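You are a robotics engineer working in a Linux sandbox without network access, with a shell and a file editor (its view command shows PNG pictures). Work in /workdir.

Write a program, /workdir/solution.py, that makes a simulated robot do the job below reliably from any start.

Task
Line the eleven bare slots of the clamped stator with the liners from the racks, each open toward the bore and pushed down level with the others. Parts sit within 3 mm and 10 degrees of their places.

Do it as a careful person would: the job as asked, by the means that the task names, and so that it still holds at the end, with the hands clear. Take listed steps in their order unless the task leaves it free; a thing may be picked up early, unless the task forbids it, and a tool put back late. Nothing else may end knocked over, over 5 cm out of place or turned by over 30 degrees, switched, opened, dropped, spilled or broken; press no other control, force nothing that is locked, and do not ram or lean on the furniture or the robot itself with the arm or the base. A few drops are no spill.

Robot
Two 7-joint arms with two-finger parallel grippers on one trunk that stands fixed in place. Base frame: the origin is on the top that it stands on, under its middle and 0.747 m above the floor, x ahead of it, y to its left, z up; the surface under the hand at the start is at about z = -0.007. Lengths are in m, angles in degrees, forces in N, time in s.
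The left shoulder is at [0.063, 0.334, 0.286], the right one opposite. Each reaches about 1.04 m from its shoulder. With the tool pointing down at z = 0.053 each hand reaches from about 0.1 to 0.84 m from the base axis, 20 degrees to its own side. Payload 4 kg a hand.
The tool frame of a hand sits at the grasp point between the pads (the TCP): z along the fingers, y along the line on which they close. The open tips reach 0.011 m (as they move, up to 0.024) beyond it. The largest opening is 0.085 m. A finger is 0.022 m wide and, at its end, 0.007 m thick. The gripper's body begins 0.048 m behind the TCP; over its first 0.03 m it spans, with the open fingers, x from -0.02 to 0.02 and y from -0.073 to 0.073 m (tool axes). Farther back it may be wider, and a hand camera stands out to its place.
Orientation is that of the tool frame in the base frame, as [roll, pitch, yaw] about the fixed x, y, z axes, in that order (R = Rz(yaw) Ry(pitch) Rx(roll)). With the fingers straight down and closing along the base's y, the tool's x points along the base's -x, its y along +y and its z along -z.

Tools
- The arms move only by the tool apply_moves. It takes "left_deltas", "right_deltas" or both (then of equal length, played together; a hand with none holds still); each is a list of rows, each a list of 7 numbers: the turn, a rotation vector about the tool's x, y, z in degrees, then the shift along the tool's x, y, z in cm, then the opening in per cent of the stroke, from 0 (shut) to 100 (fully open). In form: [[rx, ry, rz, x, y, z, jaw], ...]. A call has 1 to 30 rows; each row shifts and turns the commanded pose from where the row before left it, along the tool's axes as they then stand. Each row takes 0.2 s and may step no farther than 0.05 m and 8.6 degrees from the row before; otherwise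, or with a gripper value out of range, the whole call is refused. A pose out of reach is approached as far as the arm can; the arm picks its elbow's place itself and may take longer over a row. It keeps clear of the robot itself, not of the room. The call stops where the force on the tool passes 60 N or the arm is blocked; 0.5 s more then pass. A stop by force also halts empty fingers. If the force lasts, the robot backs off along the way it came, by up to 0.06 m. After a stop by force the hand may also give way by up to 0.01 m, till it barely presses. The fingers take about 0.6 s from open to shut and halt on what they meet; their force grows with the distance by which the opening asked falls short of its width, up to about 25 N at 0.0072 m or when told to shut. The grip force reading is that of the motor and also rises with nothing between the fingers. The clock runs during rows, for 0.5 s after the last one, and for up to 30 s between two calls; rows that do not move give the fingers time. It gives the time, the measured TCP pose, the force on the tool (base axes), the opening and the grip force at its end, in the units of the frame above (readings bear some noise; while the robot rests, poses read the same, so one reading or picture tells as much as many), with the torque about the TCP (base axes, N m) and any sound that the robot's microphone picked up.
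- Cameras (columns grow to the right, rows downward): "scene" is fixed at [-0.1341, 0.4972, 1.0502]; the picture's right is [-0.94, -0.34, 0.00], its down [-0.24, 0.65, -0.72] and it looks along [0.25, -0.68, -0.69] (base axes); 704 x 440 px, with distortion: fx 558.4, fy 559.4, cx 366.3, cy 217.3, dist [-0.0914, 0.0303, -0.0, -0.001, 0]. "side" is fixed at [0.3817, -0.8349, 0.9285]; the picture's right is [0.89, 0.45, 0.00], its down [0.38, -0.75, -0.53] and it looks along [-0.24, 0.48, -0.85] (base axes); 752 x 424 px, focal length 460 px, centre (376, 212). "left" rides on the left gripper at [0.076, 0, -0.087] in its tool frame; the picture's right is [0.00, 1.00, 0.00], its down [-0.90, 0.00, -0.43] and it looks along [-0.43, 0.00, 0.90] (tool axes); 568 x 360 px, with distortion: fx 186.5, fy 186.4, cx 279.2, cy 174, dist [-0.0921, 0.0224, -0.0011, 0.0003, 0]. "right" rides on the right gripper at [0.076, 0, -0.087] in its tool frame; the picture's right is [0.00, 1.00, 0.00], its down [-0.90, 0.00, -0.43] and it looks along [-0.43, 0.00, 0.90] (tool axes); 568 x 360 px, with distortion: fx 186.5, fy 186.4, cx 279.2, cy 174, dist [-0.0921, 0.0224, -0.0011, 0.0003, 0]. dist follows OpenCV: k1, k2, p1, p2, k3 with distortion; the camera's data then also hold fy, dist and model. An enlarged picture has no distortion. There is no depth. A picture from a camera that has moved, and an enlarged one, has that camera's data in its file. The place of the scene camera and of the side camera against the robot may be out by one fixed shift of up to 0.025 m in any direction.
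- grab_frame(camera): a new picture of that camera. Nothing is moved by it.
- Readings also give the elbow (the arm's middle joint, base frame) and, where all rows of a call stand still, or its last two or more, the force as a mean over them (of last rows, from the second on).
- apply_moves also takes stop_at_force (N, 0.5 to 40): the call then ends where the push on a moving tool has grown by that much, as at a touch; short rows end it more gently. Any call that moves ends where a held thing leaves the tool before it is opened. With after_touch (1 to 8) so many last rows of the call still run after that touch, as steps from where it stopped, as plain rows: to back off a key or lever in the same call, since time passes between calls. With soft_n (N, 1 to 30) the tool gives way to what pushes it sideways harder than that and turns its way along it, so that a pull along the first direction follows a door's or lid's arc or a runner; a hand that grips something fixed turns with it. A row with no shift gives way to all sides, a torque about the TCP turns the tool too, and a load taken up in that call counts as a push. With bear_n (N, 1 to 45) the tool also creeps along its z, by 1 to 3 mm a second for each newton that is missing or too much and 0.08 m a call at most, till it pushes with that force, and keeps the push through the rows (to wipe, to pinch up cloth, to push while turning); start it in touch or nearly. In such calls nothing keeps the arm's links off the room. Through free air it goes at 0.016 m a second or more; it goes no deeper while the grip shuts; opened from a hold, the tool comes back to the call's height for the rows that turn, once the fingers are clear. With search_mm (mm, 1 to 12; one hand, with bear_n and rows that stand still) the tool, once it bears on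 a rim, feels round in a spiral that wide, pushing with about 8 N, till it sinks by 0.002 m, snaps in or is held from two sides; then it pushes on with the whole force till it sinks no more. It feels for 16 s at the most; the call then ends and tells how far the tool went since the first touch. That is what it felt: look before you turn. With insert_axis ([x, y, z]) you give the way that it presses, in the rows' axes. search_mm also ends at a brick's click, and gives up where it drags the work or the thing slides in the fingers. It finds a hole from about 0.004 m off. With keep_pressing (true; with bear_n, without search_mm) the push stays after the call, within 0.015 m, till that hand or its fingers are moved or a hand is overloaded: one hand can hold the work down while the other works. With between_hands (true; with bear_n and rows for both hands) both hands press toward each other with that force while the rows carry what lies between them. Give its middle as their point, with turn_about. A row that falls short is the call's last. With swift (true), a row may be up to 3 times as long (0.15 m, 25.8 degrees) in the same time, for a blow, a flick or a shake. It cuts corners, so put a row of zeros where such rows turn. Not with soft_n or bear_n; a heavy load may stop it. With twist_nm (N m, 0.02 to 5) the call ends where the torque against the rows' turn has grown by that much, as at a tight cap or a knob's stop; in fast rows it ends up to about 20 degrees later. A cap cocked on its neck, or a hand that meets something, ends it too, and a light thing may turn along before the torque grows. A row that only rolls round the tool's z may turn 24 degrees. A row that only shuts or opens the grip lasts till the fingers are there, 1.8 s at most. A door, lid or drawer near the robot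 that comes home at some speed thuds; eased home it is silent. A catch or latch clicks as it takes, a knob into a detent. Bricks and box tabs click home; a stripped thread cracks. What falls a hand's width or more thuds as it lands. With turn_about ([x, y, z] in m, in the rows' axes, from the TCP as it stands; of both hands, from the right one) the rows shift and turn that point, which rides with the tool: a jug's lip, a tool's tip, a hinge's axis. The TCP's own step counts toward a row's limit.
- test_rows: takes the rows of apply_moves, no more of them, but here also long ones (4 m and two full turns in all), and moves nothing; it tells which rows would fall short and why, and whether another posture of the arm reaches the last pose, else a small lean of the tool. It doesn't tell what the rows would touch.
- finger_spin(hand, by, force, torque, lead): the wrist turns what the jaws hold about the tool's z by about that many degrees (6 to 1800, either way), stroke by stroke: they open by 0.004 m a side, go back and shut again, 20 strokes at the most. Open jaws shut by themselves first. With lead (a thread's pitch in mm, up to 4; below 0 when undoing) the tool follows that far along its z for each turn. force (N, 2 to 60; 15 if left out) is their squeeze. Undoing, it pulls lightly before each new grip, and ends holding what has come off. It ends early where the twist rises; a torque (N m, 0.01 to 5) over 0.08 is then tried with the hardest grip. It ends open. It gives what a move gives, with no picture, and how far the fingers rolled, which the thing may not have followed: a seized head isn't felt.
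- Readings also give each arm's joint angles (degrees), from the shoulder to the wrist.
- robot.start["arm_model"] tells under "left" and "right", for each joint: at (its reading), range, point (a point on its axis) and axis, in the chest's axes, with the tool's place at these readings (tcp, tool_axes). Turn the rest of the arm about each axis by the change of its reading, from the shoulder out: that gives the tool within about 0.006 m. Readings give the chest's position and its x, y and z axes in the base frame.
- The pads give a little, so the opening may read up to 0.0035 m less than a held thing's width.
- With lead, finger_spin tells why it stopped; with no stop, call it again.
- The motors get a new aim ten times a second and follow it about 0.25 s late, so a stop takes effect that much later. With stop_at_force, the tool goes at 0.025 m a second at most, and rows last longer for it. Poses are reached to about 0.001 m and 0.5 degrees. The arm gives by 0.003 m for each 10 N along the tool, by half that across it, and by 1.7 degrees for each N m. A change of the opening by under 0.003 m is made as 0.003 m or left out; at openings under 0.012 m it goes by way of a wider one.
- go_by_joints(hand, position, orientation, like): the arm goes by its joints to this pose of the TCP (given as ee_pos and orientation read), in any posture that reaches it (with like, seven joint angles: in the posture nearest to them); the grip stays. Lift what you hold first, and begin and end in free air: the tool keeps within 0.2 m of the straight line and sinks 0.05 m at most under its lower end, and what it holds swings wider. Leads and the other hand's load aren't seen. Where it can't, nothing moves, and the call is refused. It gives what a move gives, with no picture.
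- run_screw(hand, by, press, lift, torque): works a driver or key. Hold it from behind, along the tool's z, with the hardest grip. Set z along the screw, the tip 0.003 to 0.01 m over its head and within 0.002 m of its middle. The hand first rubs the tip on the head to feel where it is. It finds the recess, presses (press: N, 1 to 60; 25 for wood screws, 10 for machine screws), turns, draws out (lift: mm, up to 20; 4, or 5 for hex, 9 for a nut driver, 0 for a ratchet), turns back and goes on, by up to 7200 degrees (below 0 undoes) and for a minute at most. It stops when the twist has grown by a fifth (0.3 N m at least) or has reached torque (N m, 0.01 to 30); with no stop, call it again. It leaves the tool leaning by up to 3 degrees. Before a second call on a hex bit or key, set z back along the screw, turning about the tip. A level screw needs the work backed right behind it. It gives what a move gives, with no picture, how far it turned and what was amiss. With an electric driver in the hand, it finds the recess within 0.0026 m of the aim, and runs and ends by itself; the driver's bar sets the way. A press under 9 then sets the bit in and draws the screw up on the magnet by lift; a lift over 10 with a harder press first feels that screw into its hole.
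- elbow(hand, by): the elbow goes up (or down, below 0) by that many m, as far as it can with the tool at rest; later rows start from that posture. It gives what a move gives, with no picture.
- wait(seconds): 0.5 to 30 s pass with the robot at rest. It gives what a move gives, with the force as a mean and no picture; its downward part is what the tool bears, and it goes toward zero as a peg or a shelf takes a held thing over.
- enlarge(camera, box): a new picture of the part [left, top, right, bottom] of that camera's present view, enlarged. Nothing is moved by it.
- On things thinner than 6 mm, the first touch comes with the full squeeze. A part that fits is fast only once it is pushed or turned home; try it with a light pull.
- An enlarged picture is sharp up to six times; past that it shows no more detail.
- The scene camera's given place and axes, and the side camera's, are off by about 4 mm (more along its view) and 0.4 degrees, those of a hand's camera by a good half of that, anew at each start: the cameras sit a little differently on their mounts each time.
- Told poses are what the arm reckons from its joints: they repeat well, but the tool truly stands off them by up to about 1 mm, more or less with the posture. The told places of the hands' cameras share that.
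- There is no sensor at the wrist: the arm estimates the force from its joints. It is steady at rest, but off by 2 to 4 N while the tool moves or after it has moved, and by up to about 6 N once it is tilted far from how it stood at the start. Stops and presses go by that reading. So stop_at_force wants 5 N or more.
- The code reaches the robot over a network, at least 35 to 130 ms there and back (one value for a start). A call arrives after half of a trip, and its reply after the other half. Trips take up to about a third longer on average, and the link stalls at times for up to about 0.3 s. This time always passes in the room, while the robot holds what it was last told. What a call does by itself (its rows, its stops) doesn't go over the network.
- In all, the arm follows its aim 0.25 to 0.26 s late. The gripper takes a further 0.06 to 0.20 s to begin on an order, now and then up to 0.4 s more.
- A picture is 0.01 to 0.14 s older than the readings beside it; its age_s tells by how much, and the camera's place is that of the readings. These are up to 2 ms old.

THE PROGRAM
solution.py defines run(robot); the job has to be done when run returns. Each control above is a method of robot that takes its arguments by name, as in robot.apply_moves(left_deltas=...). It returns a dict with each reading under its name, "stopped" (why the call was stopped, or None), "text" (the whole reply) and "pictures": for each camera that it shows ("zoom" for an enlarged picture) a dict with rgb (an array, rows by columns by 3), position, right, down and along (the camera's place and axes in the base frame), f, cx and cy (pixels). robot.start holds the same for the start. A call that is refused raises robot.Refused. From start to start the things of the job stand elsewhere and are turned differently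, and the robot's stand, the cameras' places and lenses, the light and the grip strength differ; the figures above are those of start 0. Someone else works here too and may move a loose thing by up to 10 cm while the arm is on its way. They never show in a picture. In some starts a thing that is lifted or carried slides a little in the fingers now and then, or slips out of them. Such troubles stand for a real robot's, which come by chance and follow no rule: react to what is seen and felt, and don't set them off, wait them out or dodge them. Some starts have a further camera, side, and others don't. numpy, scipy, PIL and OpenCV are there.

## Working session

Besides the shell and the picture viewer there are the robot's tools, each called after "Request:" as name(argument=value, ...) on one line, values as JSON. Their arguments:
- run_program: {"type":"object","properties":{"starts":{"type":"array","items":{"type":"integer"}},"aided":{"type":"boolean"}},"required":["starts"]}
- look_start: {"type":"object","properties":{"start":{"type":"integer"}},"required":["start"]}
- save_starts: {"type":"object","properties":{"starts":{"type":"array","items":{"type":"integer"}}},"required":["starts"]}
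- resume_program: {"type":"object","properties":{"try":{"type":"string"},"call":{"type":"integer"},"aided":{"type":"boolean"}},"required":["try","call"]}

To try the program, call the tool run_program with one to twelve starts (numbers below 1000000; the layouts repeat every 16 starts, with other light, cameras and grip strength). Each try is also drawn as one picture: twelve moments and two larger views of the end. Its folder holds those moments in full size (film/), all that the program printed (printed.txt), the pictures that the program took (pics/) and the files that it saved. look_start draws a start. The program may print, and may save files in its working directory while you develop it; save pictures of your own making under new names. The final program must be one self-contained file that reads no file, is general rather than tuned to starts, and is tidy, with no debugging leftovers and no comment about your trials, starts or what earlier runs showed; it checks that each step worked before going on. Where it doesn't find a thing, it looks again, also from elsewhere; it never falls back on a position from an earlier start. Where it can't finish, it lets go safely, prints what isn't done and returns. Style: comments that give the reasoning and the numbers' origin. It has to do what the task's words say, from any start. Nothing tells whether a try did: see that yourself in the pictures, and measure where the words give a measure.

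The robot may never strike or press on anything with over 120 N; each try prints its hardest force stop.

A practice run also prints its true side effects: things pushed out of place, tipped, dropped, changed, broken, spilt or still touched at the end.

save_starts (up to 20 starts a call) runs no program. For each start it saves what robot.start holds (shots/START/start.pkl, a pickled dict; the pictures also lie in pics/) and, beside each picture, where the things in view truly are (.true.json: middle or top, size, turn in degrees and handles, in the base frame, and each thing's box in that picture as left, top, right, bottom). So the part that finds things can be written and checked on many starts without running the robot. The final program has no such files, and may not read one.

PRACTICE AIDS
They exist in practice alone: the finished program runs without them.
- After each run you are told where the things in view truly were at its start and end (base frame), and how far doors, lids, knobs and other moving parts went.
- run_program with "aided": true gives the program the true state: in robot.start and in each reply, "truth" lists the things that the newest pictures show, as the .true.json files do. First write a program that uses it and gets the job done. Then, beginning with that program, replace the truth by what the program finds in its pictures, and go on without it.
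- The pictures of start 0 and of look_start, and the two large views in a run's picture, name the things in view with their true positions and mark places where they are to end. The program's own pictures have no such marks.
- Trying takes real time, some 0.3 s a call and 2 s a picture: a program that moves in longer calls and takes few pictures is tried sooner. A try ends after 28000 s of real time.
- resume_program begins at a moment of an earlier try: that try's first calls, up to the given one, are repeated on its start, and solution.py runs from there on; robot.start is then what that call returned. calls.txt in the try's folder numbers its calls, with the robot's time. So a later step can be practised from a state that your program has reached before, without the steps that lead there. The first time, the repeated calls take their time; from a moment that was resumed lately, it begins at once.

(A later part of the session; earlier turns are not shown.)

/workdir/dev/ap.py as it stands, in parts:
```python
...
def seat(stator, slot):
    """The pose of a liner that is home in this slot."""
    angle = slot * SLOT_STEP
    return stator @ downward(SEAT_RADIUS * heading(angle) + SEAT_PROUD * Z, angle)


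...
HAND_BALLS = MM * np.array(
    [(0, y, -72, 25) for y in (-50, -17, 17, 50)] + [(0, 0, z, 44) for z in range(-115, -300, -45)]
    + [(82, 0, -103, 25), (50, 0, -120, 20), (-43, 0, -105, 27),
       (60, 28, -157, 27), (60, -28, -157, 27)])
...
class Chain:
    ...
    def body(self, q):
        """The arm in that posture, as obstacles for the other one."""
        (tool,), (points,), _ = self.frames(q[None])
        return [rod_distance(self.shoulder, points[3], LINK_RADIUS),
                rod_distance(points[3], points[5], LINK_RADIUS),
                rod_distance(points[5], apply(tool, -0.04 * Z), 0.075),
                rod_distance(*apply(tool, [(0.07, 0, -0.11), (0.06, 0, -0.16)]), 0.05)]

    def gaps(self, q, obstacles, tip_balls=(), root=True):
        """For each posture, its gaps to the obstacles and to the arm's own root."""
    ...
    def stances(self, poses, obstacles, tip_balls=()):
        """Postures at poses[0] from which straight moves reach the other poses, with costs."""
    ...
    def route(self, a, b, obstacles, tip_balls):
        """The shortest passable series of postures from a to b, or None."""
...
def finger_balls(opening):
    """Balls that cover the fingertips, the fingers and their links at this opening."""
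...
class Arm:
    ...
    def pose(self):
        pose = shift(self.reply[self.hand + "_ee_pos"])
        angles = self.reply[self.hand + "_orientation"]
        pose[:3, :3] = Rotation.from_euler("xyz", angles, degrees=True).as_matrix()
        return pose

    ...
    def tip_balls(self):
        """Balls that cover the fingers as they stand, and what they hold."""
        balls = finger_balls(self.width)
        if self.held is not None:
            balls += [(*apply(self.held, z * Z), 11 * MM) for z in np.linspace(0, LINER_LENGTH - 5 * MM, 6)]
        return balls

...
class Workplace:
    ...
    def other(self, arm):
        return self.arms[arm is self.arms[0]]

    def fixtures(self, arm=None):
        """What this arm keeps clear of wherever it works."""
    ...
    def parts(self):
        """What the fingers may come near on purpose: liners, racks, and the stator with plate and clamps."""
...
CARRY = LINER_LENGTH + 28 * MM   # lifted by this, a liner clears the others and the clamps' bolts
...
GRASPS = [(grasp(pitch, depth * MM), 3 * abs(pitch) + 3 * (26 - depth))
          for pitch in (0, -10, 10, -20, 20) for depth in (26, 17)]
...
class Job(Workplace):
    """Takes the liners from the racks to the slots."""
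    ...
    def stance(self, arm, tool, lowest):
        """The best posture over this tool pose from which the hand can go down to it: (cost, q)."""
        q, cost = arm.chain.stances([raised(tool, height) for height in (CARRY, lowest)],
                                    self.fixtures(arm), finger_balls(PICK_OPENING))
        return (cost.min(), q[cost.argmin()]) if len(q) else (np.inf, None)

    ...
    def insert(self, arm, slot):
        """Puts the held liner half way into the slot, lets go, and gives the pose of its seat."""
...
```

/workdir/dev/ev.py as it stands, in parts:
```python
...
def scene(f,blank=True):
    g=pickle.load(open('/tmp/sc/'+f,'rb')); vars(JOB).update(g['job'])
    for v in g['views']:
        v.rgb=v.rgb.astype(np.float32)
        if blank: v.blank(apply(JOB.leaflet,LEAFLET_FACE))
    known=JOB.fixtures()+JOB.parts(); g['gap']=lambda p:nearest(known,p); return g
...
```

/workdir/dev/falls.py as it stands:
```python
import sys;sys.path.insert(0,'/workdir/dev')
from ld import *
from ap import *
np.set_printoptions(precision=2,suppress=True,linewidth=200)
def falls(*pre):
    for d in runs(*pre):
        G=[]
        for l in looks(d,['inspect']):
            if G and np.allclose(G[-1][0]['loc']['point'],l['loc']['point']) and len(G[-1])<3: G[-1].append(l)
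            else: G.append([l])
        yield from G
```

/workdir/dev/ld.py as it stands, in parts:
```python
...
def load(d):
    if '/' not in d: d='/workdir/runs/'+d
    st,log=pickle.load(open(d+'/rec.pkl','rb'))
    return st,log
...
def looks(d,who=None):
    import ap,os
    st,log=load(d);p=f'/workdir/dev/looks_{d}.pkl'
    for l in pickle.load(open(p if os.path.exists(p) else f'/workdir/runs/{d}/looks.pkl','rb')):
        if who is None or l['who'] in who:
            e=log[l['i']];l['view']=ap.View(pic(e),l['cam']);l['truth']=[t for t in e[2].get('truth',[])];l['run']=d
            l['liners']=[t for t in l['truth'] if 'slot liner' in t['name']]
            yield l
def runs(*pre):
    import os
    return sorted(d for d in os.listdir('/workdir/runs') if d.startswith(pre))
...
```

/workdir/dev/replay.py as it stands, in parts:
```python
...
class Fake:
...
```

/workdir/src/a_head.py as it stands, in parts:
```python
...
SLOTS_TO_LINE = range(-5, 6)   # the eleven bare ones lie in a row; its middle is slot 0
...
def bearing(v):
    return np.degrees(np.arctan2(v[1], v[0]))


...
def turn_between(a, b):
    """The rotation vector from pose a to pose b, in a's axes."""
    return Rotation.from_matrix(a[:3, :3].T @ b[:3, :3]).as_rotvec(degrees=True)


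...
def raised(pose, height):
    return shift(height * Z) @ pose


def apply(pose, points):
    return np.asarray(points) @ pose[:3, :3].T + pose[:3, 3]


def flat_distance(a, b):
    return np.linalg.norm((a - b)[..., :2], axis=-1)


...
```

```bash
cd /workdir && cp solution.py dev/good_027.py && ls dev | tr '\n' ' '; grep -l -E 'class (Fake|Sim|Mock)|def go_by_joints' dev/*.py; cat dev/t46.py | head -40
```

```text
ap.py ap_old.py base.py bk.py build.sh cab.py calls.py drop.py ed.py ev.py falls.py good_027.py kin.py ld.py lean.py looks_012_start4.pkl looks_012_start8.pkl looks_013_start16.pkl looks_013_start17.pkl looks_013_start18.pkl looks_013_start19.pkl looks_013_start21.pkl looks_013_start22.pkl looks_013_start23.pkl looks_013_start24.pkl looks_013_start25.pkl looks_013_start27.pkl mont.py rec.py replay.py res.py show.sh shw.py t1.py t10.py t11.py t12.py t13.py t2.py t20.py t21.py t22.py t23.py t24.py t25.py t26.py t27.py t28.py t29.py t3.py t30.py t31.py t32.py t4.py t40.py t41.py t42.py t43.py t44.py t45.py t46.py t47.py t48.py t49.py t5.py t50.py t51.py t52.py t53.py t54.py t6.py t7.py t8.py t9.py tr.py x1.py x2.py x4.npy dev/replay.py
from falls import *
import types,time
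def mk(d):
    st,log=load(d); L=pickle.load(open(f'/workdir/runs/{d}/looks.pkl','rb'))
    job=Job(types.SimpleNamespace(start=st)); j=[l['job'] for l in L if len(l['job'].get('liners',[]))>=10][0]
    vars(job).update(j); return job
def feasible(job,poses,opening):
    for arm in job.arms:
        obs=job.fixtures(arm)+job.parts(); balls=np.vstack([HAND_BALLS,*finger_balls(opening)])
        for p in poses:
            if (nearest(obs,apply(raised(p,9*MM),balls[:,:3]))-balls[:,3]).min()<TIGHT_CLEARANCE: continue
            way=[raised(p,h) for h in np.linspace(HOVER,9*MM,3)]
            if len(arm.chain.stances(way,obs,finger_balls(opening))[0]): return True
def extra(stray,offs,skews,rolls,leans=(45,30,15,0)):
    yaw=bearing(stray[:3,2]); width=np.abs(heading(yaw+90)@stray[:3,:2])@(LINER_DEPTH,LINER_WIDTH)
    for skew in skews:
        yield width/np.cos(np.radians(skew))+8*MM+22*MM*np.tan(np.radians(abs(skew))),[downward(apply(stray,o*MM*Z),yaw+f+skew)@turn(r*X)@turn(t*Y)@shift((np.sign(t)*PAD_HALF/2,0,6*MM-TIP_REACH)) for o in offs for f in (0,180) for r in rolls for l in leans for t in {l,-l}]
def kinds(job,s):
    if any(feasible(job,p,o) for o,p in stray_grasps(s)): return 'ok'
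    return ''.join(n for n,a in (('e',((-36,36),(0,),(0,))),('s',((-36,-18,0,18,36),(-30,30),(0,))),('r',((-36,-18,0,18,36),(0,),(-15,15))),('R',((-36,-18,0,18,36),(0,),(-30,30)))) if any(feasible(job,p,o) for o,p in extra(s,*a))) or '-'
if __name__=='__main__':
  job=mk('018_start12')
  s=job.bench@shift((.04,-.083,.021))@turn(90*Y); print(kinds(job,s))
  rng=np.random.default_rng(0)
  import collections
  for d in runs('018'):
    job=mk(d); C=collections.Counter(); t=time.time()
    while sum(C.values())<40:
        p=np.r_[rng.normal(0.03,.07),rng.uniform(-.3,.3),0]; side=rng.random()<.5
        s=job.bench@shift(p+(4.5 if side else 9)*MM*Z)@turn(rng.uniform(0,360)*Z)@turn(90*Y)@turn(90*side*Z)
        if abs(p[0])<.095 and abs(p[1])<.11: s=raised(s,.012)
        if np.linalg.norm(p)<.08 or nearest(job.parts()+job.fixtures(),apply(s,span(36*MM,6*MM)[:,None]*Z)).min()<4*MM: continue
        C[kinds(job,s)]+=1
    print(d,C,time.time()-t)
```

View /workdir/runs/027_start106/film.png

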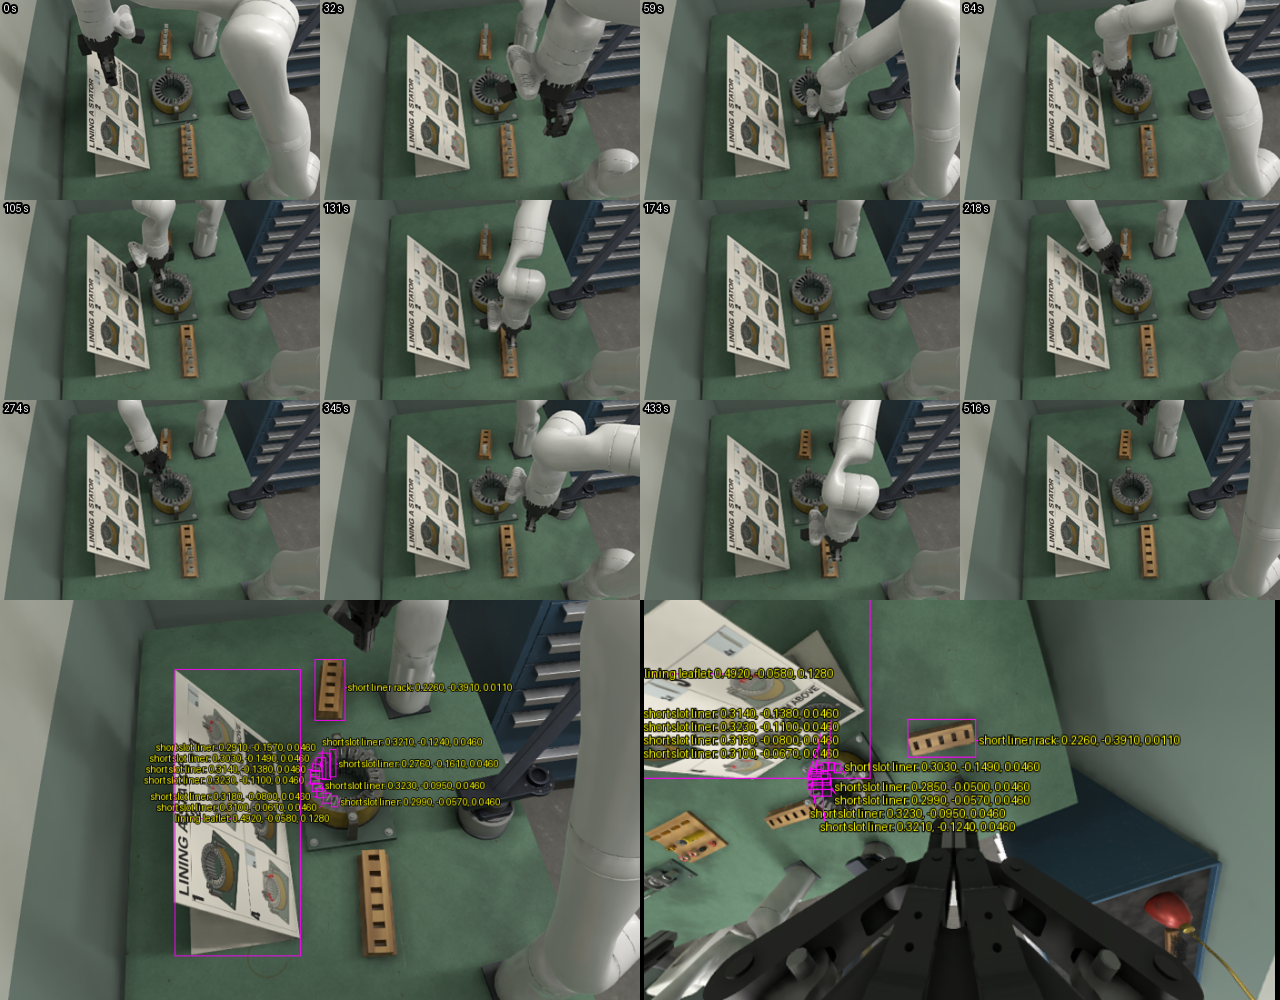

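```bash
cd /workdir/dev && rm /tmp/lay.pkl && python - <<'EOF'
s=open('mc.py').read()
s=s.replace("J=[l['job'] for l in pickle.load(open(f'/workdir/runs/{d}/looks.pkl','rb')) if len(l['job'].get('liners',[]))==11]",
"J=[{**l['job'],'liners':l['job']['liners']+[l['loc']['liner']]} for l in pickle.load(open(f'/workdir/runs/{d}/looks.pkl','rb')) if l['who']=='pick' and len(l['job'].get('liners',[]))==10]")
open('mc.py','w').write(s)
EOF
timeout 570 python mc.py 'range(32)'
```

```text
8 8 247 SEARCHSEARCHSEARCHSEARCHSEARCHSEARCHSEARCHSEARCHSEARCHa missing liner is not to be seen. SEARCHSEARCHSEARCHSEARCHSEARCHSEARCHSEARCHSEARCHSEARCHa missing liner is not to be seen. SEARCHSEARCHSEARCHSEARCHSEARCHSEARCHSEARCHSEARCHSEARCHa missing liner is not to be
16 layouts; 32 runs 1 not done 1 with setbacks 131.44332480430603
```

```bash
cd /workdir/dev && sed -i "s/print('SEARCH',end=''); //" mc.py && cat > /tmp/t.py <<'EOF'
import sys; sys.path.insert(0,'/workdir/dev')
from mc import *
np.set_printoptions(precision=3,suppress=True,linewidth=200)
for seed in eval(sys.argv[1]):
    st,B,leaf,racks,liners=scene(seed)
    print(len(liners),'bench',B[:3,3],bearing(B[:,0]).round(),'leaf',(np.linalg.inv(B)@leaf)[:2,3],turn_between(B,leaf)[2].round(),[(r[:2,3],bearing(r[:,0]).round()) for r,l in racks])
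    _p=Job.plan
    def plan(s):
        r=_p(s); print('plan',len(s.bare),len(s.liners),len(r),[l[:2,3] for l in s.liners if not any(l is x[2] for x in r)]); return r
    Job.plan=plan
    print(one(seed)[2][:700]); Job.plan=_p
EOF
cp /tmp/t.py mc1.py; python mc1.py '[8]'; (timeout 3000 python mc.py 'range(32,352)' > /tmp/mc.txt 2>&1 &)
```

```text
11 bench [ 0.321 -0.302 -0.   ] 35.0 leaf [0.123 0.065] 0.0 [(array([ 0.479, -0.562]), np.float64(35.0)), (array([ 0.172, -0.065]), np.float64(59.0))]
plan 11 11 10 [array([ 0.101, -0.023])] plan 1 1 0 [array([ 0.101, -0.023])] a missing liner is not to be seen. plan 1 0 0 [] a missing liner is not to be seen. plan 1 0 0 [] a missing liner is not to be seen. plan 1 0 0 [] Not done: no liner sits level in the slots [0], counted from the middle bare one. 
```

```bash
sleep 570; cat /tmp/mc.txt
```

```text
(no output)
```

```bash
sleep 570; cat /tmp/mc.txt
```

```text
(no output)
```

```bash
for i in $(seq 57); do [ -s /tmp/mc.txt ] && break; sleep 10; done; sed 's/a missing liner is not to be seen\./M/g; s/counted from the middle bare one//' /tmp/mc.txt
```

```text
38 6 229 M M M Not done: no liner sits level in the slots [3, 4, 5], . 
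63 15 230 no free way for the left arm. 
65 1 227 no free way for the right arm. 
70 6 231 no free way for the right arm. 
79 15 233 M M M Not done: no liner sits level in the slots [0, 1], . 
81 1 227 no free way for the right arm. 
82 2 228 no free way for the left arm. 
98 2 228 no free way for the left arm. 
108 12 228 no free way for the left arm. 
111 15 230 no free way for the left arm. 
120 8 250 M M M Not done: no liner sits level in the slots [0], . 
148 4 249 M M M Not done: no liner sits level in the slots [-1], . 
150 6 215 M M M Not done: no liner sits level in the slots [0, 1, 2], . 
161 1 226 no free way for the right arm. 
175 15 227 no free way for the left arm. 
191 15 252 M M M Not done: no liner sits level in the slots [0], . 
200 8 251 M M M Not done: no liner sits level in the slots [0], . 
207 15 252 M M M Not done: no liner sits level in the slots [0], . 
214 6 229 no free way for the right arm. 
216 8 249 M M M Not done: no liner sits level in the slots [0], . 
218 10 186 no free way for the left arm. no free way for the left arm. no free way for the left arm. no free way for the left arm. no free way for the left arm. Not done: no liner sits level in the slots [-5, 3, 4, 5], . 
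225 1 229 no free way for the right arm. 
230 6 230 no free way for the right arm. 
232 8 240 no free way for the left arm. PUTDOWN 
236 12 251 M M M Not done: no liner sits level in the slots [0], . 
241 1 228 no free way for the right arm. 
242 2 233 M M M Not done: no liner sits level in the slots [-5, -1], . 
255 15 230 M M M Not done: no liner sits level in the slots [-2, -1], . 
264 8 241 no free way for the left arm. PUTDOWN 
273 1 229 no free way for the right arm. 
296 8 242 no free way for the left arm. PUTDOWN 
311 7 258 M M M Not done: no liner sits level in the slots [-1], . 
324 4 228 no free way for the left arm. 
326 6 243 no free way for the right arm. no free way for the right arm. no free way for the right arm. no free way for the right arm. no free way for the right arm. Not done: no liner sits level in the slots [5], . 
328 8 252 M M M Not done: no liner sits level in the slots [0], . 
335 15 195 M M M Not done: no liner sits level in the slots [-3, -2, -1, 0], . 
344 8 241 no free way for the left arm. PUTDOWN 
16 layouts; 320 runs 17 not done 37 with setbacks 1352.4116456508636
```

```bash
cd /workdir/dev && cat > mc2.py <<'EOF'
from mc import *
np.set_printoptions(precision=3,suppress=True,linewidth=200)
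N=['tfoot','tplate','tpost','otherfoot','bench','wallx','wally','sideR','sideL','cab','leaf']
for seed in eval(sys.argv[1]):
    st,B,leaf,racks,liners=scene(seed); job=Job(Fake(st)); vars(job).update(bench=B,stator=raised(B,.08),leaflet=leaf,racks=racks,liners=liners)
    print(seed,'bench',B[:2,3],bearing(B[:,0]).round(),'leaf',(np.linalg.inv(B)@leaf)[:2,3],turn_between(B,leaf)[2].round())
    for name,P,low in [('liner',l,0) for l in liners]+[(f'slot{k}',seat(job.stator,k),.02) for k in SLOTS_TO_LINE]:
        ok=[''.join('x' if job.stance(a,P@h,low)[1] is not None else '.' for h,_ in GRASPS) for a in job.arms]
        if ''.join(ok).count('x')<2:
            balls=np.vstack([HAND_BALLS,*finger_balls(.018)]); why=[]
            for a in job.arms:
                G=np.array([[(d(apply(raised(P@h,low),balls[:,:3]))-balls[:,3]).min() for d in job.fixtures(a)] for h,_ in GRASPS]); k=G.min(1).argmax()
                why.append((N[G[k].argmin()],round(G[k].min()*1e3),sum(len(a.chain.stances([raised(P@h,CARRY),raised(P@h,low)],[])[0])>0 for h,_ in GRASPS)))
            print('   ',name,P[:2,3],bearing(P[:,0]).round(),ok,why)
EOF
python mc2.py '[38,79,120,148,150,191,200,207,216,236,242,255,311,328,335]'; python - <<'EOF'
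from mc import *
np.set_printoptions(precision=3,suppress=True,linewidth=200)
for k in sorted(LAY):
    j=LAY[k][1];L=np.array([l[:3,3] for l in j['liners']])
    print(k,j['bench'][:2,3],bearing(j['bench'][:,0]).round(),[int(1e3*flat_distance(L,np.array(f)).min()) for f in((0,0,0),(.063,.334,0),(.063,-.334,0))],end=' | ')
EOF
```

```text
38 bench [0.158 0.133] 6.0 leaf [0.133 0.057] 3.0
    liner [0.14  0.414] 18.0 ['..........', '..........'] [('bench', 67, 0), ('otherfoot', 26, 0)]
    liner [0.15  0.383] 18.0 ['..........', '..........'] [('bench', 67, 0), ('otherfoot', 15, 3)]
    liner [0.159 0.352] 18.0 ['..........', '..........'] [('bench', 67, 0), ('otherfoot', 12, 6)]
79 bench [ 0.189 -0.06 ] -0.0 leaf [0.174 0.101] 11.0
    liner [0.145 0.246] 37.0 ['..........', '..........'] [('bench', 67, 0), ('otherfoot', -6, 10)]
    liner [0.126 0.271] 40.0 ['..........', '..........'] [('bench', 67, 0), ('otherfoot', -32, 10)]
120 bench [ 0.321 -0.302] 36.0 leaf [ 0.196 -0.063] -1.0
    liner [ 0.094 -0.029] 60.0 ['..........', '..........'] [('tplate', -3, 10), ('tplate', -3, 8)]
148 bench [ 0.215 -0.011] -11.0 leaf [0.145 0.016] 6.0
    liner [ 0.173 -0.351] -32.0 ['..........', '..........'] [('otherfoot', 25, 6), ('bench', 67, 0)]
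150 bench [0.208 0.083] 3.0 leaf [0.174 0.101] 11.0
    liner [0.157 0.394] 6.0 ['..........', '..........'] [('bench', 67, 0), ('otherfoot', 27, 0)]
    liner [0.16  0.362] 6.0 ['..........', '..........'] [('bench', 67, 0), ('otherfoot', 16, 4)]
    liner [0.163 0.331] 6.0 ['..........', '..........'] [('bench', 67, 0), ('otherfoot', 14, 8)]
191 bench [ 0.189 -0.06 ] 1.0 leaf [0.161 0.027] 12.0
    liner [ 0.176 -0.363] 4.0 ['..........', '.........x'] [('otherfoot', 31, 1), ('bench', 67, 1)]
    liner [0.13  0.253] 21.0 ['..........', '..........'] [('bench', 67, 0), ('otherfoot', -7, 10)]
200 bench [ 0.321 -0.302] 37.0 leaf [0.133 0.057] 3.0
    liner [ 0.091 -0.032] 61.0 ['..........', '..........'] [('tplate', -4, 10), ('tplate', -4, 8)]
207 bench [ 0.189 -0.11 ] -3.0 leaf [0.145 0.016] 6.0
    liner [ 0.178 -0.377] 9.0 ['..........', '.........x'] [('otherfoot', 37, 0), ('bench', 67, 1)]
    liner [0.145 0.225] 37.0 ['..........', '..........'] [('bench', 67, 0), ('otherfoot', 3, 10)]
216 bench [ 0.371 -0.252] 48.0 leaf [ 0.162 -0.097] 3.0
    liner [ 0.092 -0.032] 72.0 ['..........', '..........'] [('tplate', -4, 10), ('tplate', -4, 8)]
236 bench [ 0.268 -0.04 ] 8.0 leaf [ 0.144 -0.088] 12.0
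    liner [0.158 0.279] 48.0 ['..........', '..........'] [('bench', 67, 0), ('otherfoot', -8, 8)]
242 bench [ 0.259 -0.196] -9.0 leaf [0.124 0.063] -3.0
    liner [ 0.138 -0.413] 7.0 ['..........', '..........'] [('otherfoot', 17, 0), ('bench', 67, 0)]
    liner [ 0.141 -0.445] 7.0 ['..........', '..........'] [('otherfoot', 32, 0), ('bench', 67, 0)]
255 bench [ 0.189 -0.06 ] -1.0 leaf [ 0.144 -0.088] 12.0
    liner [ 0.168 -0.348] -13.0 ['..........', '..........'] [('otherfoot', 20, 6), ('bench', 67, 0)]
    liner [ 0.16  -0.379] -13.0 ['..........', '..........'] [('otherfoot', 22, 2), ('bench', 67, 0)]
    liner [ 0.153 -0.41 ] -13.0 ['..........', '.........x'] [('otherfoot', 33, 0), ('bench', 67, 1)]
311 bench [0.279 0.087] -37.0 leaf [0.162 0.074] 0.0
    liner [ 0.101 -0.222] -45.0 ['..........', '..........'] [('otherfoot', -1, 10), ('bench', 67, 0)]
328 bench [ 0.321 -0.252] 40.0 leaf [0.124 0.063] -3.0
    liner [ 0.093 -0.034] 43.0 ['..........', '..........'] [('tplate', 2, 10), ('tplate', 2, 9)]
335 bench [ 0.189 -0.11 ] -1.0 leaf [ 0.196 -0.063] -1.0
    liner [ 0.164 -0.342] -17.0 ['..........', '..........'] [('otherfoot', 15, 6), ('bench', 67, 0)]
    liner [ 0.145 -0.403] -17.0 ['..........', '..........'] [('otherfoot', 22, 0), ('bench', 67, 0)]
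    liner [ 0.154 -0.373] -17.0 ['..........', '..........'] [('otherfoot', 14, 4), ('bench', 67, 0)]
    liner [0.146 0.227] 35.0 ['..........', '..........'] [('bench', 67, 0), ('otherfoot', 4, 10)]
0 [ 0.218 -0.431] -7.0 [261, 448, 249] | 1 [0.216 0.112] -6.0 [283, 151, 185] | 2 [ 0.259 -0.146] -1.0 [210, 220, 175] | 3 [ 0.287 -0.355] -0.0 [241, 394, 312] | 4 [ 0.215 -0.061] -6.0 [290, 203, 130] | 5 [ 0.283 -0.296] 6.0 [232, 323, 256] | 6 [0.208 0.133] -0.0 [293, 172, 210] | 7 [0.279 0.137] -40.0 [141, 337, 214] | 8 [ 0.321 -0.302] 40.0 [93, 392, 242] | 9 [0.237 0.087] -46.0 [103, 315, 186] | 10 [ 0.266 -0.104] -5.0 [252, 252, 172] | 11 [ 0.269 -0.159] 48.0 [116, 223, 335] | 12 [ 0.268 -0.09 ] 2.0 [243, 196, 208] | 13 [ 0.295 -0.39 ] -0.0 [289, 415, 304] | 14 [ 0.265 -0.368] -4.0 [228, 401, 303] | 15 [ 0.239 -0.11 ] 3.0 [156, 176, 246] | 
```

Request:
save_starts(starts=[200,201,202,203,204,205,206,207,208,209,210,211,212,213,214,215,216,217,218,219])

```text
shots/200: start.pkl, pics/000_scene.true.json, pics/000_right.true.json, pics/000_left.true.json, pics/000_side.true.json
shots/201: start.pkl, pics/000_scene.true.json, pics/000_right.true.json, pics/000_left.true.json, pics/000_side.true.json
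shots/202: start.pkl, pics/000_scene.true.json, pics/000_right.true.json, pics/000_left.true.json, pics/000_side.true.json
shots/203: start.pkl, pics/000_scene.true.json, pics/000_right.true.json, pics/000_left.true.json, pics/000_side.true.json
shots/204: start.pkl, pics/000_scene.true.json, pics/000_right.true.json, pics/000_left.true.json, pics/000_side.true.json
shots/205: start.pkl, pics/000_scene.true.json, pics/000_right.true.json, pics/000_left.true.json, pics/000_side.true.json
shots/206: start.pkl, pics/000_scene.true.json, pics/000_right.true.json, pics/000_left.true.json, pics/000_side.true.json
shots/207: start.pkl, pics/000_scene.true.json, pics/000_right.true.json, pics/000_left.true.json, pics/000_side.true.json
shots/208: start.pkl, pics/000_scene.true.json, pics/000_right.true.json, pics/000_left.true.json, pics/000_side.true.json
shots/209: start.pkl, pics/000_scene.true.json, pics/000_right.true.json, pics/000_left.true.json, pics/000_side.true.json
shots/210: start.pkl, pics/000_scene.true.json, pics/000_right.true.json, pics/000_left.true.json, pics/000_side.true.json
shots/211: start.pkl, pics/000_scene.true.json, pics/000_right.true.json, pics/000_left.true.json, pics/000_side.true.json
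shots/212: start.pkl, pics/000_scene.true.json, pics/000_right.true.json, pics/000_left.true.json, pics/000_side.true.json
shots/213: start.pkl, pics/000_scene.true.json, pics/000_right.true.json, pics/000_left.true.json, pics/000_side.true.json
shots/214: start.pkl, pics/000_scene.true.json, pics/000_right.true.json, pics/000_left.true.json, pics/000_side.true.json
shots/215: start.pkl, pics/000_scene.true.json, pics/000_right.true.json, pics/000_left.true.json, pics/000_side.true.json
shots/216: start.pkl, pics/000_scene.true.json, pics/000_right.true.json, pics/000_left.true.json, pics/000_side.true.json
shots/217: start.pkl, pics/000_scene.true.json, pics/000_right.true.json, pics/000_left.true.json, pics/000_side.true.json
shots/218: start.pkl, pics/000_scene.true.json, pics/000_right.true.json, pics/000_left.true.json, pics/000_side.true.json
shots/219: start.pkl, pics/000_scene.true.json, pics/000_right.true.json, pics/000_left.true.json, pics/000_side.true.json
```

```bash
cd /workdir; ls shots | tr '\n' ' '; ls shots/200/pics; head -c 500 shots/200/pics/*scene.true.json
```

```text
0 1 10 11 12 13 14 15 2 200 201 202 203 204 205 206 207 208 209 210 211 212 213 214 215 216 217 218 219 3 4 5 6 7 8 9 000_left.json
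000_left.png
000_left.true.json
000_right.json
000_right.png
000_right.true.json
000_scene.json
000_scene.png
000_scene.true.json
000_side.json
000_side.png
000_side.true.json
{"time_s": 0.0, "things": [{"name": "short slot liner", "centre": [0.227, 0.089, 0.04], "size": [0.009, 0.018, 0.076], "yaw": -76.0, "tilt": 0, "foot_top_z": [0.002, 0.078], "box": [273, 315, 286, 330]}, {"name": "short slot liner", "centre": [0.235, 0.058, 0.04], "size": [0.009, 0.018, 0.076], "yaw": -76.0, "tilt": 0, "foot_top_z": [0.002, 0.078], "box": [280, 303, 292, 318]}, {"name": "short slot liner", "centre": [0.243, 0.027, 0.04], "size": [0.009, 0.018, 0.076], "yaw": -76.0, "tilt": 0, "f
```

Request:
save_starts(starts=[220,221,222,223,224,225,226,227,228,229,230,231,232,233,234,235,236,237,238,239])

```text
shots/220: start.pkl, pics/000_scene.true.json, pics/000_right.true.json, pics/000_left.true.json, pics/000_side.true.json
shots/221: start.pkl, pics/000_scene.true.json, pics/000_right.true.json, pics/000_left.true.json, pics/000_side.true.json
shots/222: start.pkl, pics/000_scene.true.json, pics/000_right.true.json, pics/000_left.true.json, pics/000_side.true.json
shots/223: start.pkl, pics/000_scene.true.json, pics/000_right.true.json, pics/000_left.true.json, pics/000_side.true.json
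shots/224: start.pkl, pics/000_scene.true.json, pics/000_right.true.json, pics/000_left.true.json, pics/000_side.true.json
shots/225: start.pkl, pics/000_scene.true.json, pics/000_right.true.json, pics/000_left.true.json, pics/000_side.true.json
shots/226: start.pkl, pics/000_scene.true.json, pics/000_right.true.json, pics/000_left.true.json, pics/000_side.true.json
shots/227: start.pkl, pics/000_scene.true.json, pics/000_right.true.json, pics/000_left.true.json, pics/000_side.true.json
shots/228: start.pkl, pics/000_scene.true.json, pics/000_right.true.json, pics/000_left.true.json, pics/000_side.true.json
shots/229: start.pkl, pics/000_scene.true.json, pics/000_right.true.json, pics/000_left.true.json, pics/000_side.true.json
shots/230: start.pkl, pics/000_scene.true.json, pics/000_right.true.json, pics/000_left.true.json, pics/000_side.true.json
shots/231: start.pkl, pics/000_scene.true.json, pics/000_right.true.json, pics/000_left.true.json, pics/000_side.true.json
shots/232: start.pkl, pics/000_scene.true.json, pics/000_right.true.json, pics/000_left.true.json, pics/000_side.true.json
shots/233: start.pkl, pics/000_scene.true.json, pics/000_right.true.json, pics/000_left.true.json, pics/000_side.true.json
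shots/234: start.pkl, pics/000_scene.true.json, pics/000_right.true.json, pics/000_left.true.json, pics/000_side.true.json
shots/235: start.pkl, pics/000_scene.true.json, pics/000_right.true.json, pics/000_left.true.json, pics/000_side.true.json
shots/236: start.pkl, pics/000_scene.true.json, pics/000_right.true.json, pics/000_left.true.json, pics/000_side.true.json
shots/237: start.pkl, pics/000_scene.true.json, pics/000_right.true.json, pics/000_left.true.json, pics/000_side.true.json
shots/238: start.pkl, pics/000_scene.true.json, pics/000_right.true.json, pics/000_left.true.json, pics/000_side.true.json
shots/239: start.pkl, pics/000_scene.true.json, pics/000_right.true.json, pics/000_left.true.json, pics/000_side.true.json
```

Request:
save_starts(starts=[240,241,242,243,244,245,246,247,248,249,250,251,252,253,254,255,256,257,258,259])

```text
shots/240: start.pkl, pics/000_scene.true.json, pics/000_right.true.json, pics/000_left.true.json, pics/000_side.true.json
shots/241: start.pkl, pics/000_scene.true.json, pics/000_right.true.json, pics/000_left.true.json, pics/000_side.true.json
shots/242: start.pkl, pics/000_scene.true.json, pics/000_right.true.json, pics/000_left.true.json, pics/000_side.true.json
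shots/243: start.pkl, pics/000_scene.true.json, pics/000_right.true.json, pics/000_left.true.json, pics/000_side.true.json
shots/244: start.pkl, pics/000_scene.true.json, pics/000_right.true.json, pics/000_left.true.json, pics/000_side.true.json
shots/245: start.pkl, pics/000_scene.true.json, pics/000_right.true.json, pics/000_left.true.json, pics/000_side.true.json
shots/246: start.pkl, pics/000_scene.true.json, pics/000_right.true.json, pics/000_left.true.json, pics/000_side.true.json
shots/247: start.pkl, pics/000_scene.true.json, pics/000_right.true.json, pics/000_left.true.json, pics/000_side.true.json
shots/248: start.pkl, pics/000_scene.true.json, pics/000_right.true.json, pics/000_left.true.json, pics/000_side.true.json
shots/249: start.pkl, pics/000_scene.true.json, pics/000_right.true.json, pics/000_left.true.json, pics/000_side.true.json
shots/250: start.pkl, pics/000_scene.true.json, pics/000_right.true.json, pics/000_left.true.json, pics/000_side.true.json
shots/251: start.pkl, pics/000_scene.true.json, pics/000_right.true.json, pics/000_left.true.json, pics/000_side.true.json
shots/252: start.pkl, pics/000_scene.true.json, pics/000_right.true.json, pics/000_left.true.json, pics/000_side.true.json
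shots/253: start.pkl, pics/000_scene.true.json, pics/000_right.true.json, pics/000_left.true.json, pics/000_side.true.json
shots/254: start.pkl, pics/000_scene.true.json, pics/000_right.true.json, pics/000_left.true.json, pics/000_side.true.json
shots/255: start.pkl, pics/000_scene.true.json, pics/000_right.true.json, pics/000_left.true.json, pics/000_side.true.json
shots/256: start.pkl, pics/000_scene.true.json, pics/000_right.true.json, pics/000_left.true.json, pics/000_side.true.json
shots/257: start.pkl, pics/000_scene.true.json, pics/000_right.true.json, pics/000_left.true.json, pics/000_side.true.json
shots/258: start.pkl, pics/000_scene.true.json, pics/000_right.true.json, pics/000_left.true.json, pics/000_side.true.json
shots/259: start.pkl, pics/000_scene.true.json, pics/000_right.true.json, pics/000_left.true.json, pics/000_side.true.json
```

Request:
save_starts(starts=[900004,900005,900006,900007,900008,900009,900010,900011,900012,900013,900014,900015,900016,900017,900018,900019,900020,900021,900022,900023])

```text
shots/900004: start.pkl, pics/000_scene.true.json, pics/000_right.true.json, pics/000_left.true.json, pics/000_side.true.json
shots/900005: start.pkl, pics/000_scene.true.json, pics/000_right.true.json, pics/000_left.true.json, pics/000_side.true.json
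shots/900006: start.pkl, pics/000_scene.true.json, pics/000_right.true.json, pics/000_left.true.json, pics/000_side.true.json
shots/900007: start.pkl, pics/000_scene.true.json, pics/000_right.true.json, pics/000_left.true.json, pics/000_side.true.json
shots/900008: start.pkl, pics/000_scene.true.json, pics/000_right.true.json, pics/000_left.true.json, pics/000_side.true.json
shots/900009: start.pkl, pics/000_scene.true.json, pics/000_right.true.json, pics/000_left.true.json, pics/000_side.true.json
shots/900010: start.pkl, pics/000_scene.true.json, pics/000_right.true.json, pics/000_left.true.json, pics/000_side.true.json
shots/900011: start.pkl, pics/000_scene.true.json, pics/000_right.true.json, pics/000_left.true.json, pics/000_side.true.json
shots/900012: start.pkl, pics/000_scene.true.json, pics/000_right.true.json, pics/000_left.true.json, pics/000_side.true.json
shots/900013: start.pkl, pics/000_scene.true.json, pics/000_right.true.json, pics/000_left.true.json, pics/000_side.true.json
shots/900014: start.pkl, pics/000_scene.true.json, pics/000_right.true.json, pics/000_left.true.json, pics/000_side.true.json
shots/900015: start.pkl, pics/000_scene.true.json, pics/000_right.true.json, pics/000_left.true.json, pics/000_side.true.json
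shots/900016: start.pkl, pics/000_scene.true.json, pics/000_right.true.json, pics/000_left.true.json, pics/000_side.true.json
shots/900017: start.pkl, pics/000_scene.true.json, pics/000_right.true.json, pics/000_left.true.json, pics/000_side.true.json
shots/900018: start.pkl, pics/000_scene.true.json, pics/000_right.true.json, pics/000_left.true.json, pics/000_side.true.json
shots/900019: start.pkl, pics/000_scene.true.json, pics/000_right.true.json, pics/000_left.true.json, pics/000_side.true.json
shots/900020: start.pkl, pics/000_scene.true.json, pics/000_right.true.json, pics/000_left.true.json, pics/000_side.true.json
shots/900021: start.pkl, pics/000_scene.true.json, pics/000_right.true.json, pics/000_left.true.json, pics/000_side.true.json
shots/900022: start.pkl, pics/000_scene.true.json, pics/000_right.true.json, pics/000_left.true.json, pics/000_side.true.json
shots/900023: start.pkl, pics/000_scene.true.json, pics/000_right.true.json, pics/000_left.true.json, pics/000_side.true.json
```

```bash
cd /workdir/dev && cat > stands.py <<'EOF'
import json,glob,os,collections,pickle,numpy as np
from ld import *
T={}
for d in os.listdir('/workdir/shots'):
    T[int(d)]=[t for f in glob.glob(f'/workdir/shots/{d}/pics/*.true.json') for t in json.load(open(f))['things']]
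for d in runs('01','020','022','023'):
    if int(d[9:]) not in T and os.path.exists(f'/workdir/runs/{d}/rec.pkl'): T[int(d[9:])]=load(d)[0].get('truth',[])
C=collections.defaultdict(lambda:collections.defaultdict(list))
for s,t in sorted(T.items()):
    l=[x for x in t if x['name']=='lining leaflet']; L=np.array([x['centre'][:2] for x in t if 'slot liner' in x['name']])
    if l: C[s%16][(*[round(v,2) for v in l[0]['centre'][:2]],int(l[0]['yaw']),*[int(round(100*np.linalg.norm(L-f,axis=1).min())) for f in((0,0),(.063,.334),(.063,-.334))])].append(s)
for k in sorted(C): print(k,' | '.join(f'{a} x{len(b)} {b[-1]}' for a,b in C[k].items()))
EOF
python stands.py
```

```text
1 (0.48, 0.14, -82, 28, 15, 19) x5 900017 | (0.51, -0.12, -82, 25, 22, 22) x1 33 | (0.49, 0.14, -82, 28, 15, 19) x2 241
2 (0.52, -0.24, -88, 21, 22, 18) x8 900018
3 (0.53, -0.28, -93, 24, 39, 31) x8 900019
4 (0.48, -0.21, -96, 29, 20, 13) x5 900020 | (0.47, -0.31, -96, 24, 22, 17) x2 900004
5 (0.54, -0.15, -73, 23, 32, 26) x7 900005 | (0.59, -0.19, -73, 28, 39, 33) x1 900021
6 (0.41, 0.1, -33, 13, 21, 37) x7 900022 | (0.46, 0.18, -78, 29, 17, 21) x1 38
7 (0.49, 0.04, -127, 14, 34, 21) x8 900023
8 (0.59, -0.17, -51, 9, 39, 24) x1 8 | (0.52, -0.35, -96, 24, 29, 24) x7 900008
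9 (0.5, 0.01, -145, 10, 32, 19) x9 900009
10 (0.49, -0.06, -94, 25, 25, 17) x7 900010
11 (0.48, 0.03, -31, 12, 22, 33) x8 900011
12 (0.51, -0.15, -76, 24, 20, 21) x4 236 | (0.55, -0.1, -31, 9, 37, 24) x2 900012
13 (0.54, -0.36, -84, 29, 41, 30) x2 900013 | (0.49, -0.31, -84, 24, 35, 25) x5 253
14 (0.49, -0.32, -97, 23, 40, 30) x4 254 | (0.45, -0.27, -97, 18, 33, 25) x4 900014
15 (0.54, -0.12, -85, 18, 25, 31) x3 255 | (0.49, -0.07, -85, 16, 18, 25) x4 900015
```

```bash
cd /workdir/dev && cat > mc3.py <<'EOF'
from mc import *
import inspect
np.set_printoptions(precision=0,suppress=True,linewidth=200)
_t=Job.travel
def travel(s,arm,q):
    try: _t(s,arm,q)
    except Blocked:
        who=inspect.stack()[1].function
        if who=='line_slots' and not seen:
            seen.append(1)
            o=s.other(arm); groups=[s.fixtures(arm),s.parts(),o.chain.body(o.joints)]
            G=[arm.chain.gaps(np.array([arm.joints,q]),g,arm.tip_balls(),root=False) for g in groups]
            print('\n ',arm.hand,arm.held is not None,arm.joints,q,arm.pose[:3,3]*1e3,[(g.min(1)*1e3,g.argmin(1)) for g in G],'other',o.pose[:3,3]*1e3,
              'without other',arm.chain.route(arm.joints,q,groups[0]+groups[1],arm.tip_balls()) is not None,'free',arm.chain.route(arm.joints,q,[],arm.tip_balls()) is not None,file=sys.stderr,end='')
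        raise
Job.travel=travel
for seed in eval(sys.argv[1]):
    seen=[]; print('\n',seed,end='',file=sys.stderr); one(seed)
EOF
python mc3.py '[63,65,70,82,108,218,232,324,326]' 2>&1 | sed 's/array//g; s/\. / /g; s/  */ /g'
```

```text
 63
 left False [148 -15 -1 92 -0 102 1.] [ 68 65 1 21 -11 92 -101.] [-113 230 450.] [(([127., 101.]), ([2, 3])), (([315., 100.]), ([1, 0])), (([321., -37.]), ([2, 2]))] other [ 160 -157 450.] without other True free True
 65
 right False [122 -15 2 93 0 102 -1.] [ 72 63 -1 24 1 93 -58.] [ -40 -157 450.] [(([54., 76.]), ([2, 3])), (([344., 79.]), ([1, 0])), (([294., -22.]), ([0, 2]))] other [233 430 450.] without other True free True
 70
 right False [122 -15 2 93 0 102 -1.] [ 76 58 -1 37 9 80 -58.] [ -40 -157 450.] [(([54., 59.]), ([2, 3])), (([348., 90.]), ([2, 0])), (([294., -19.]), ([0, 2]))] other [233 430 450.] without other True free True
 82
 left False [118 -15 -1 92 -0 102 1.] [ 74 63 1 24 -1 93 -96.] [-40 157 450.] [(([54., 61.]), ([2, 3])), (([313., 100.]), ([2, 0])), (([301., -31.]), ([0, 2]))] other [ 233 -430 450.] without other True free True
 108
 left False [118 -15 -1 92 -0 102 1.] [ 77 63 1 24 -1 92 -82.] [-40 157 450.] [(([54., 20.]), ([2, 3])), (([295., 92.]), ([4, 1])), (([301., -40.]), ([0, 2]))] other [ 233 -430 450.] without other True free True
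 218
 left False [63 31 2 88 -1 61 7.] [-110 -67 148 20 29 96 -41.] [ 288 -108 185.] [(([148., 32.]), ([10, 3])), (([71., 79.]), ([8, 0])), (([192., 35.]), ([0, 2]))] other [ 160 -503 450.] without other False free False
 232
 left True [ 111 33 26 89 -4 78 -148.] [ 72 63 1 24 19 95 -97.] [ 63 -70 193.] [(([ 29., 110.]), ([1, 3])), (([33., 26.]), ([6, 9])), (([ 34., -17.]), ([0, 2]))] other [ 233 -430 450.] without other True free True
 324
 left False [118 -15 -1 92 -0 102 1.] [ 73 62 1 27 -11 89 -97.] [-40 157 450.] [(([54., 45.]), ([2, 3])), (([305., 100.]), ([1, 0])), (([301., -20.]), ([0, 2]))] other [ 233 -430 450.] without other True free True
 326
 right False [122 -15 2 93 0 102 -1.] [ 73 59 -1 33 1 88 -80.] [ -40 -157 450.] [(([54., 61.]), ([2, 3])), (([371., 79.]), ([1, 0])), (([294., -15.]), ([0, 2]))] other [233 430 450.] without other True free True
```

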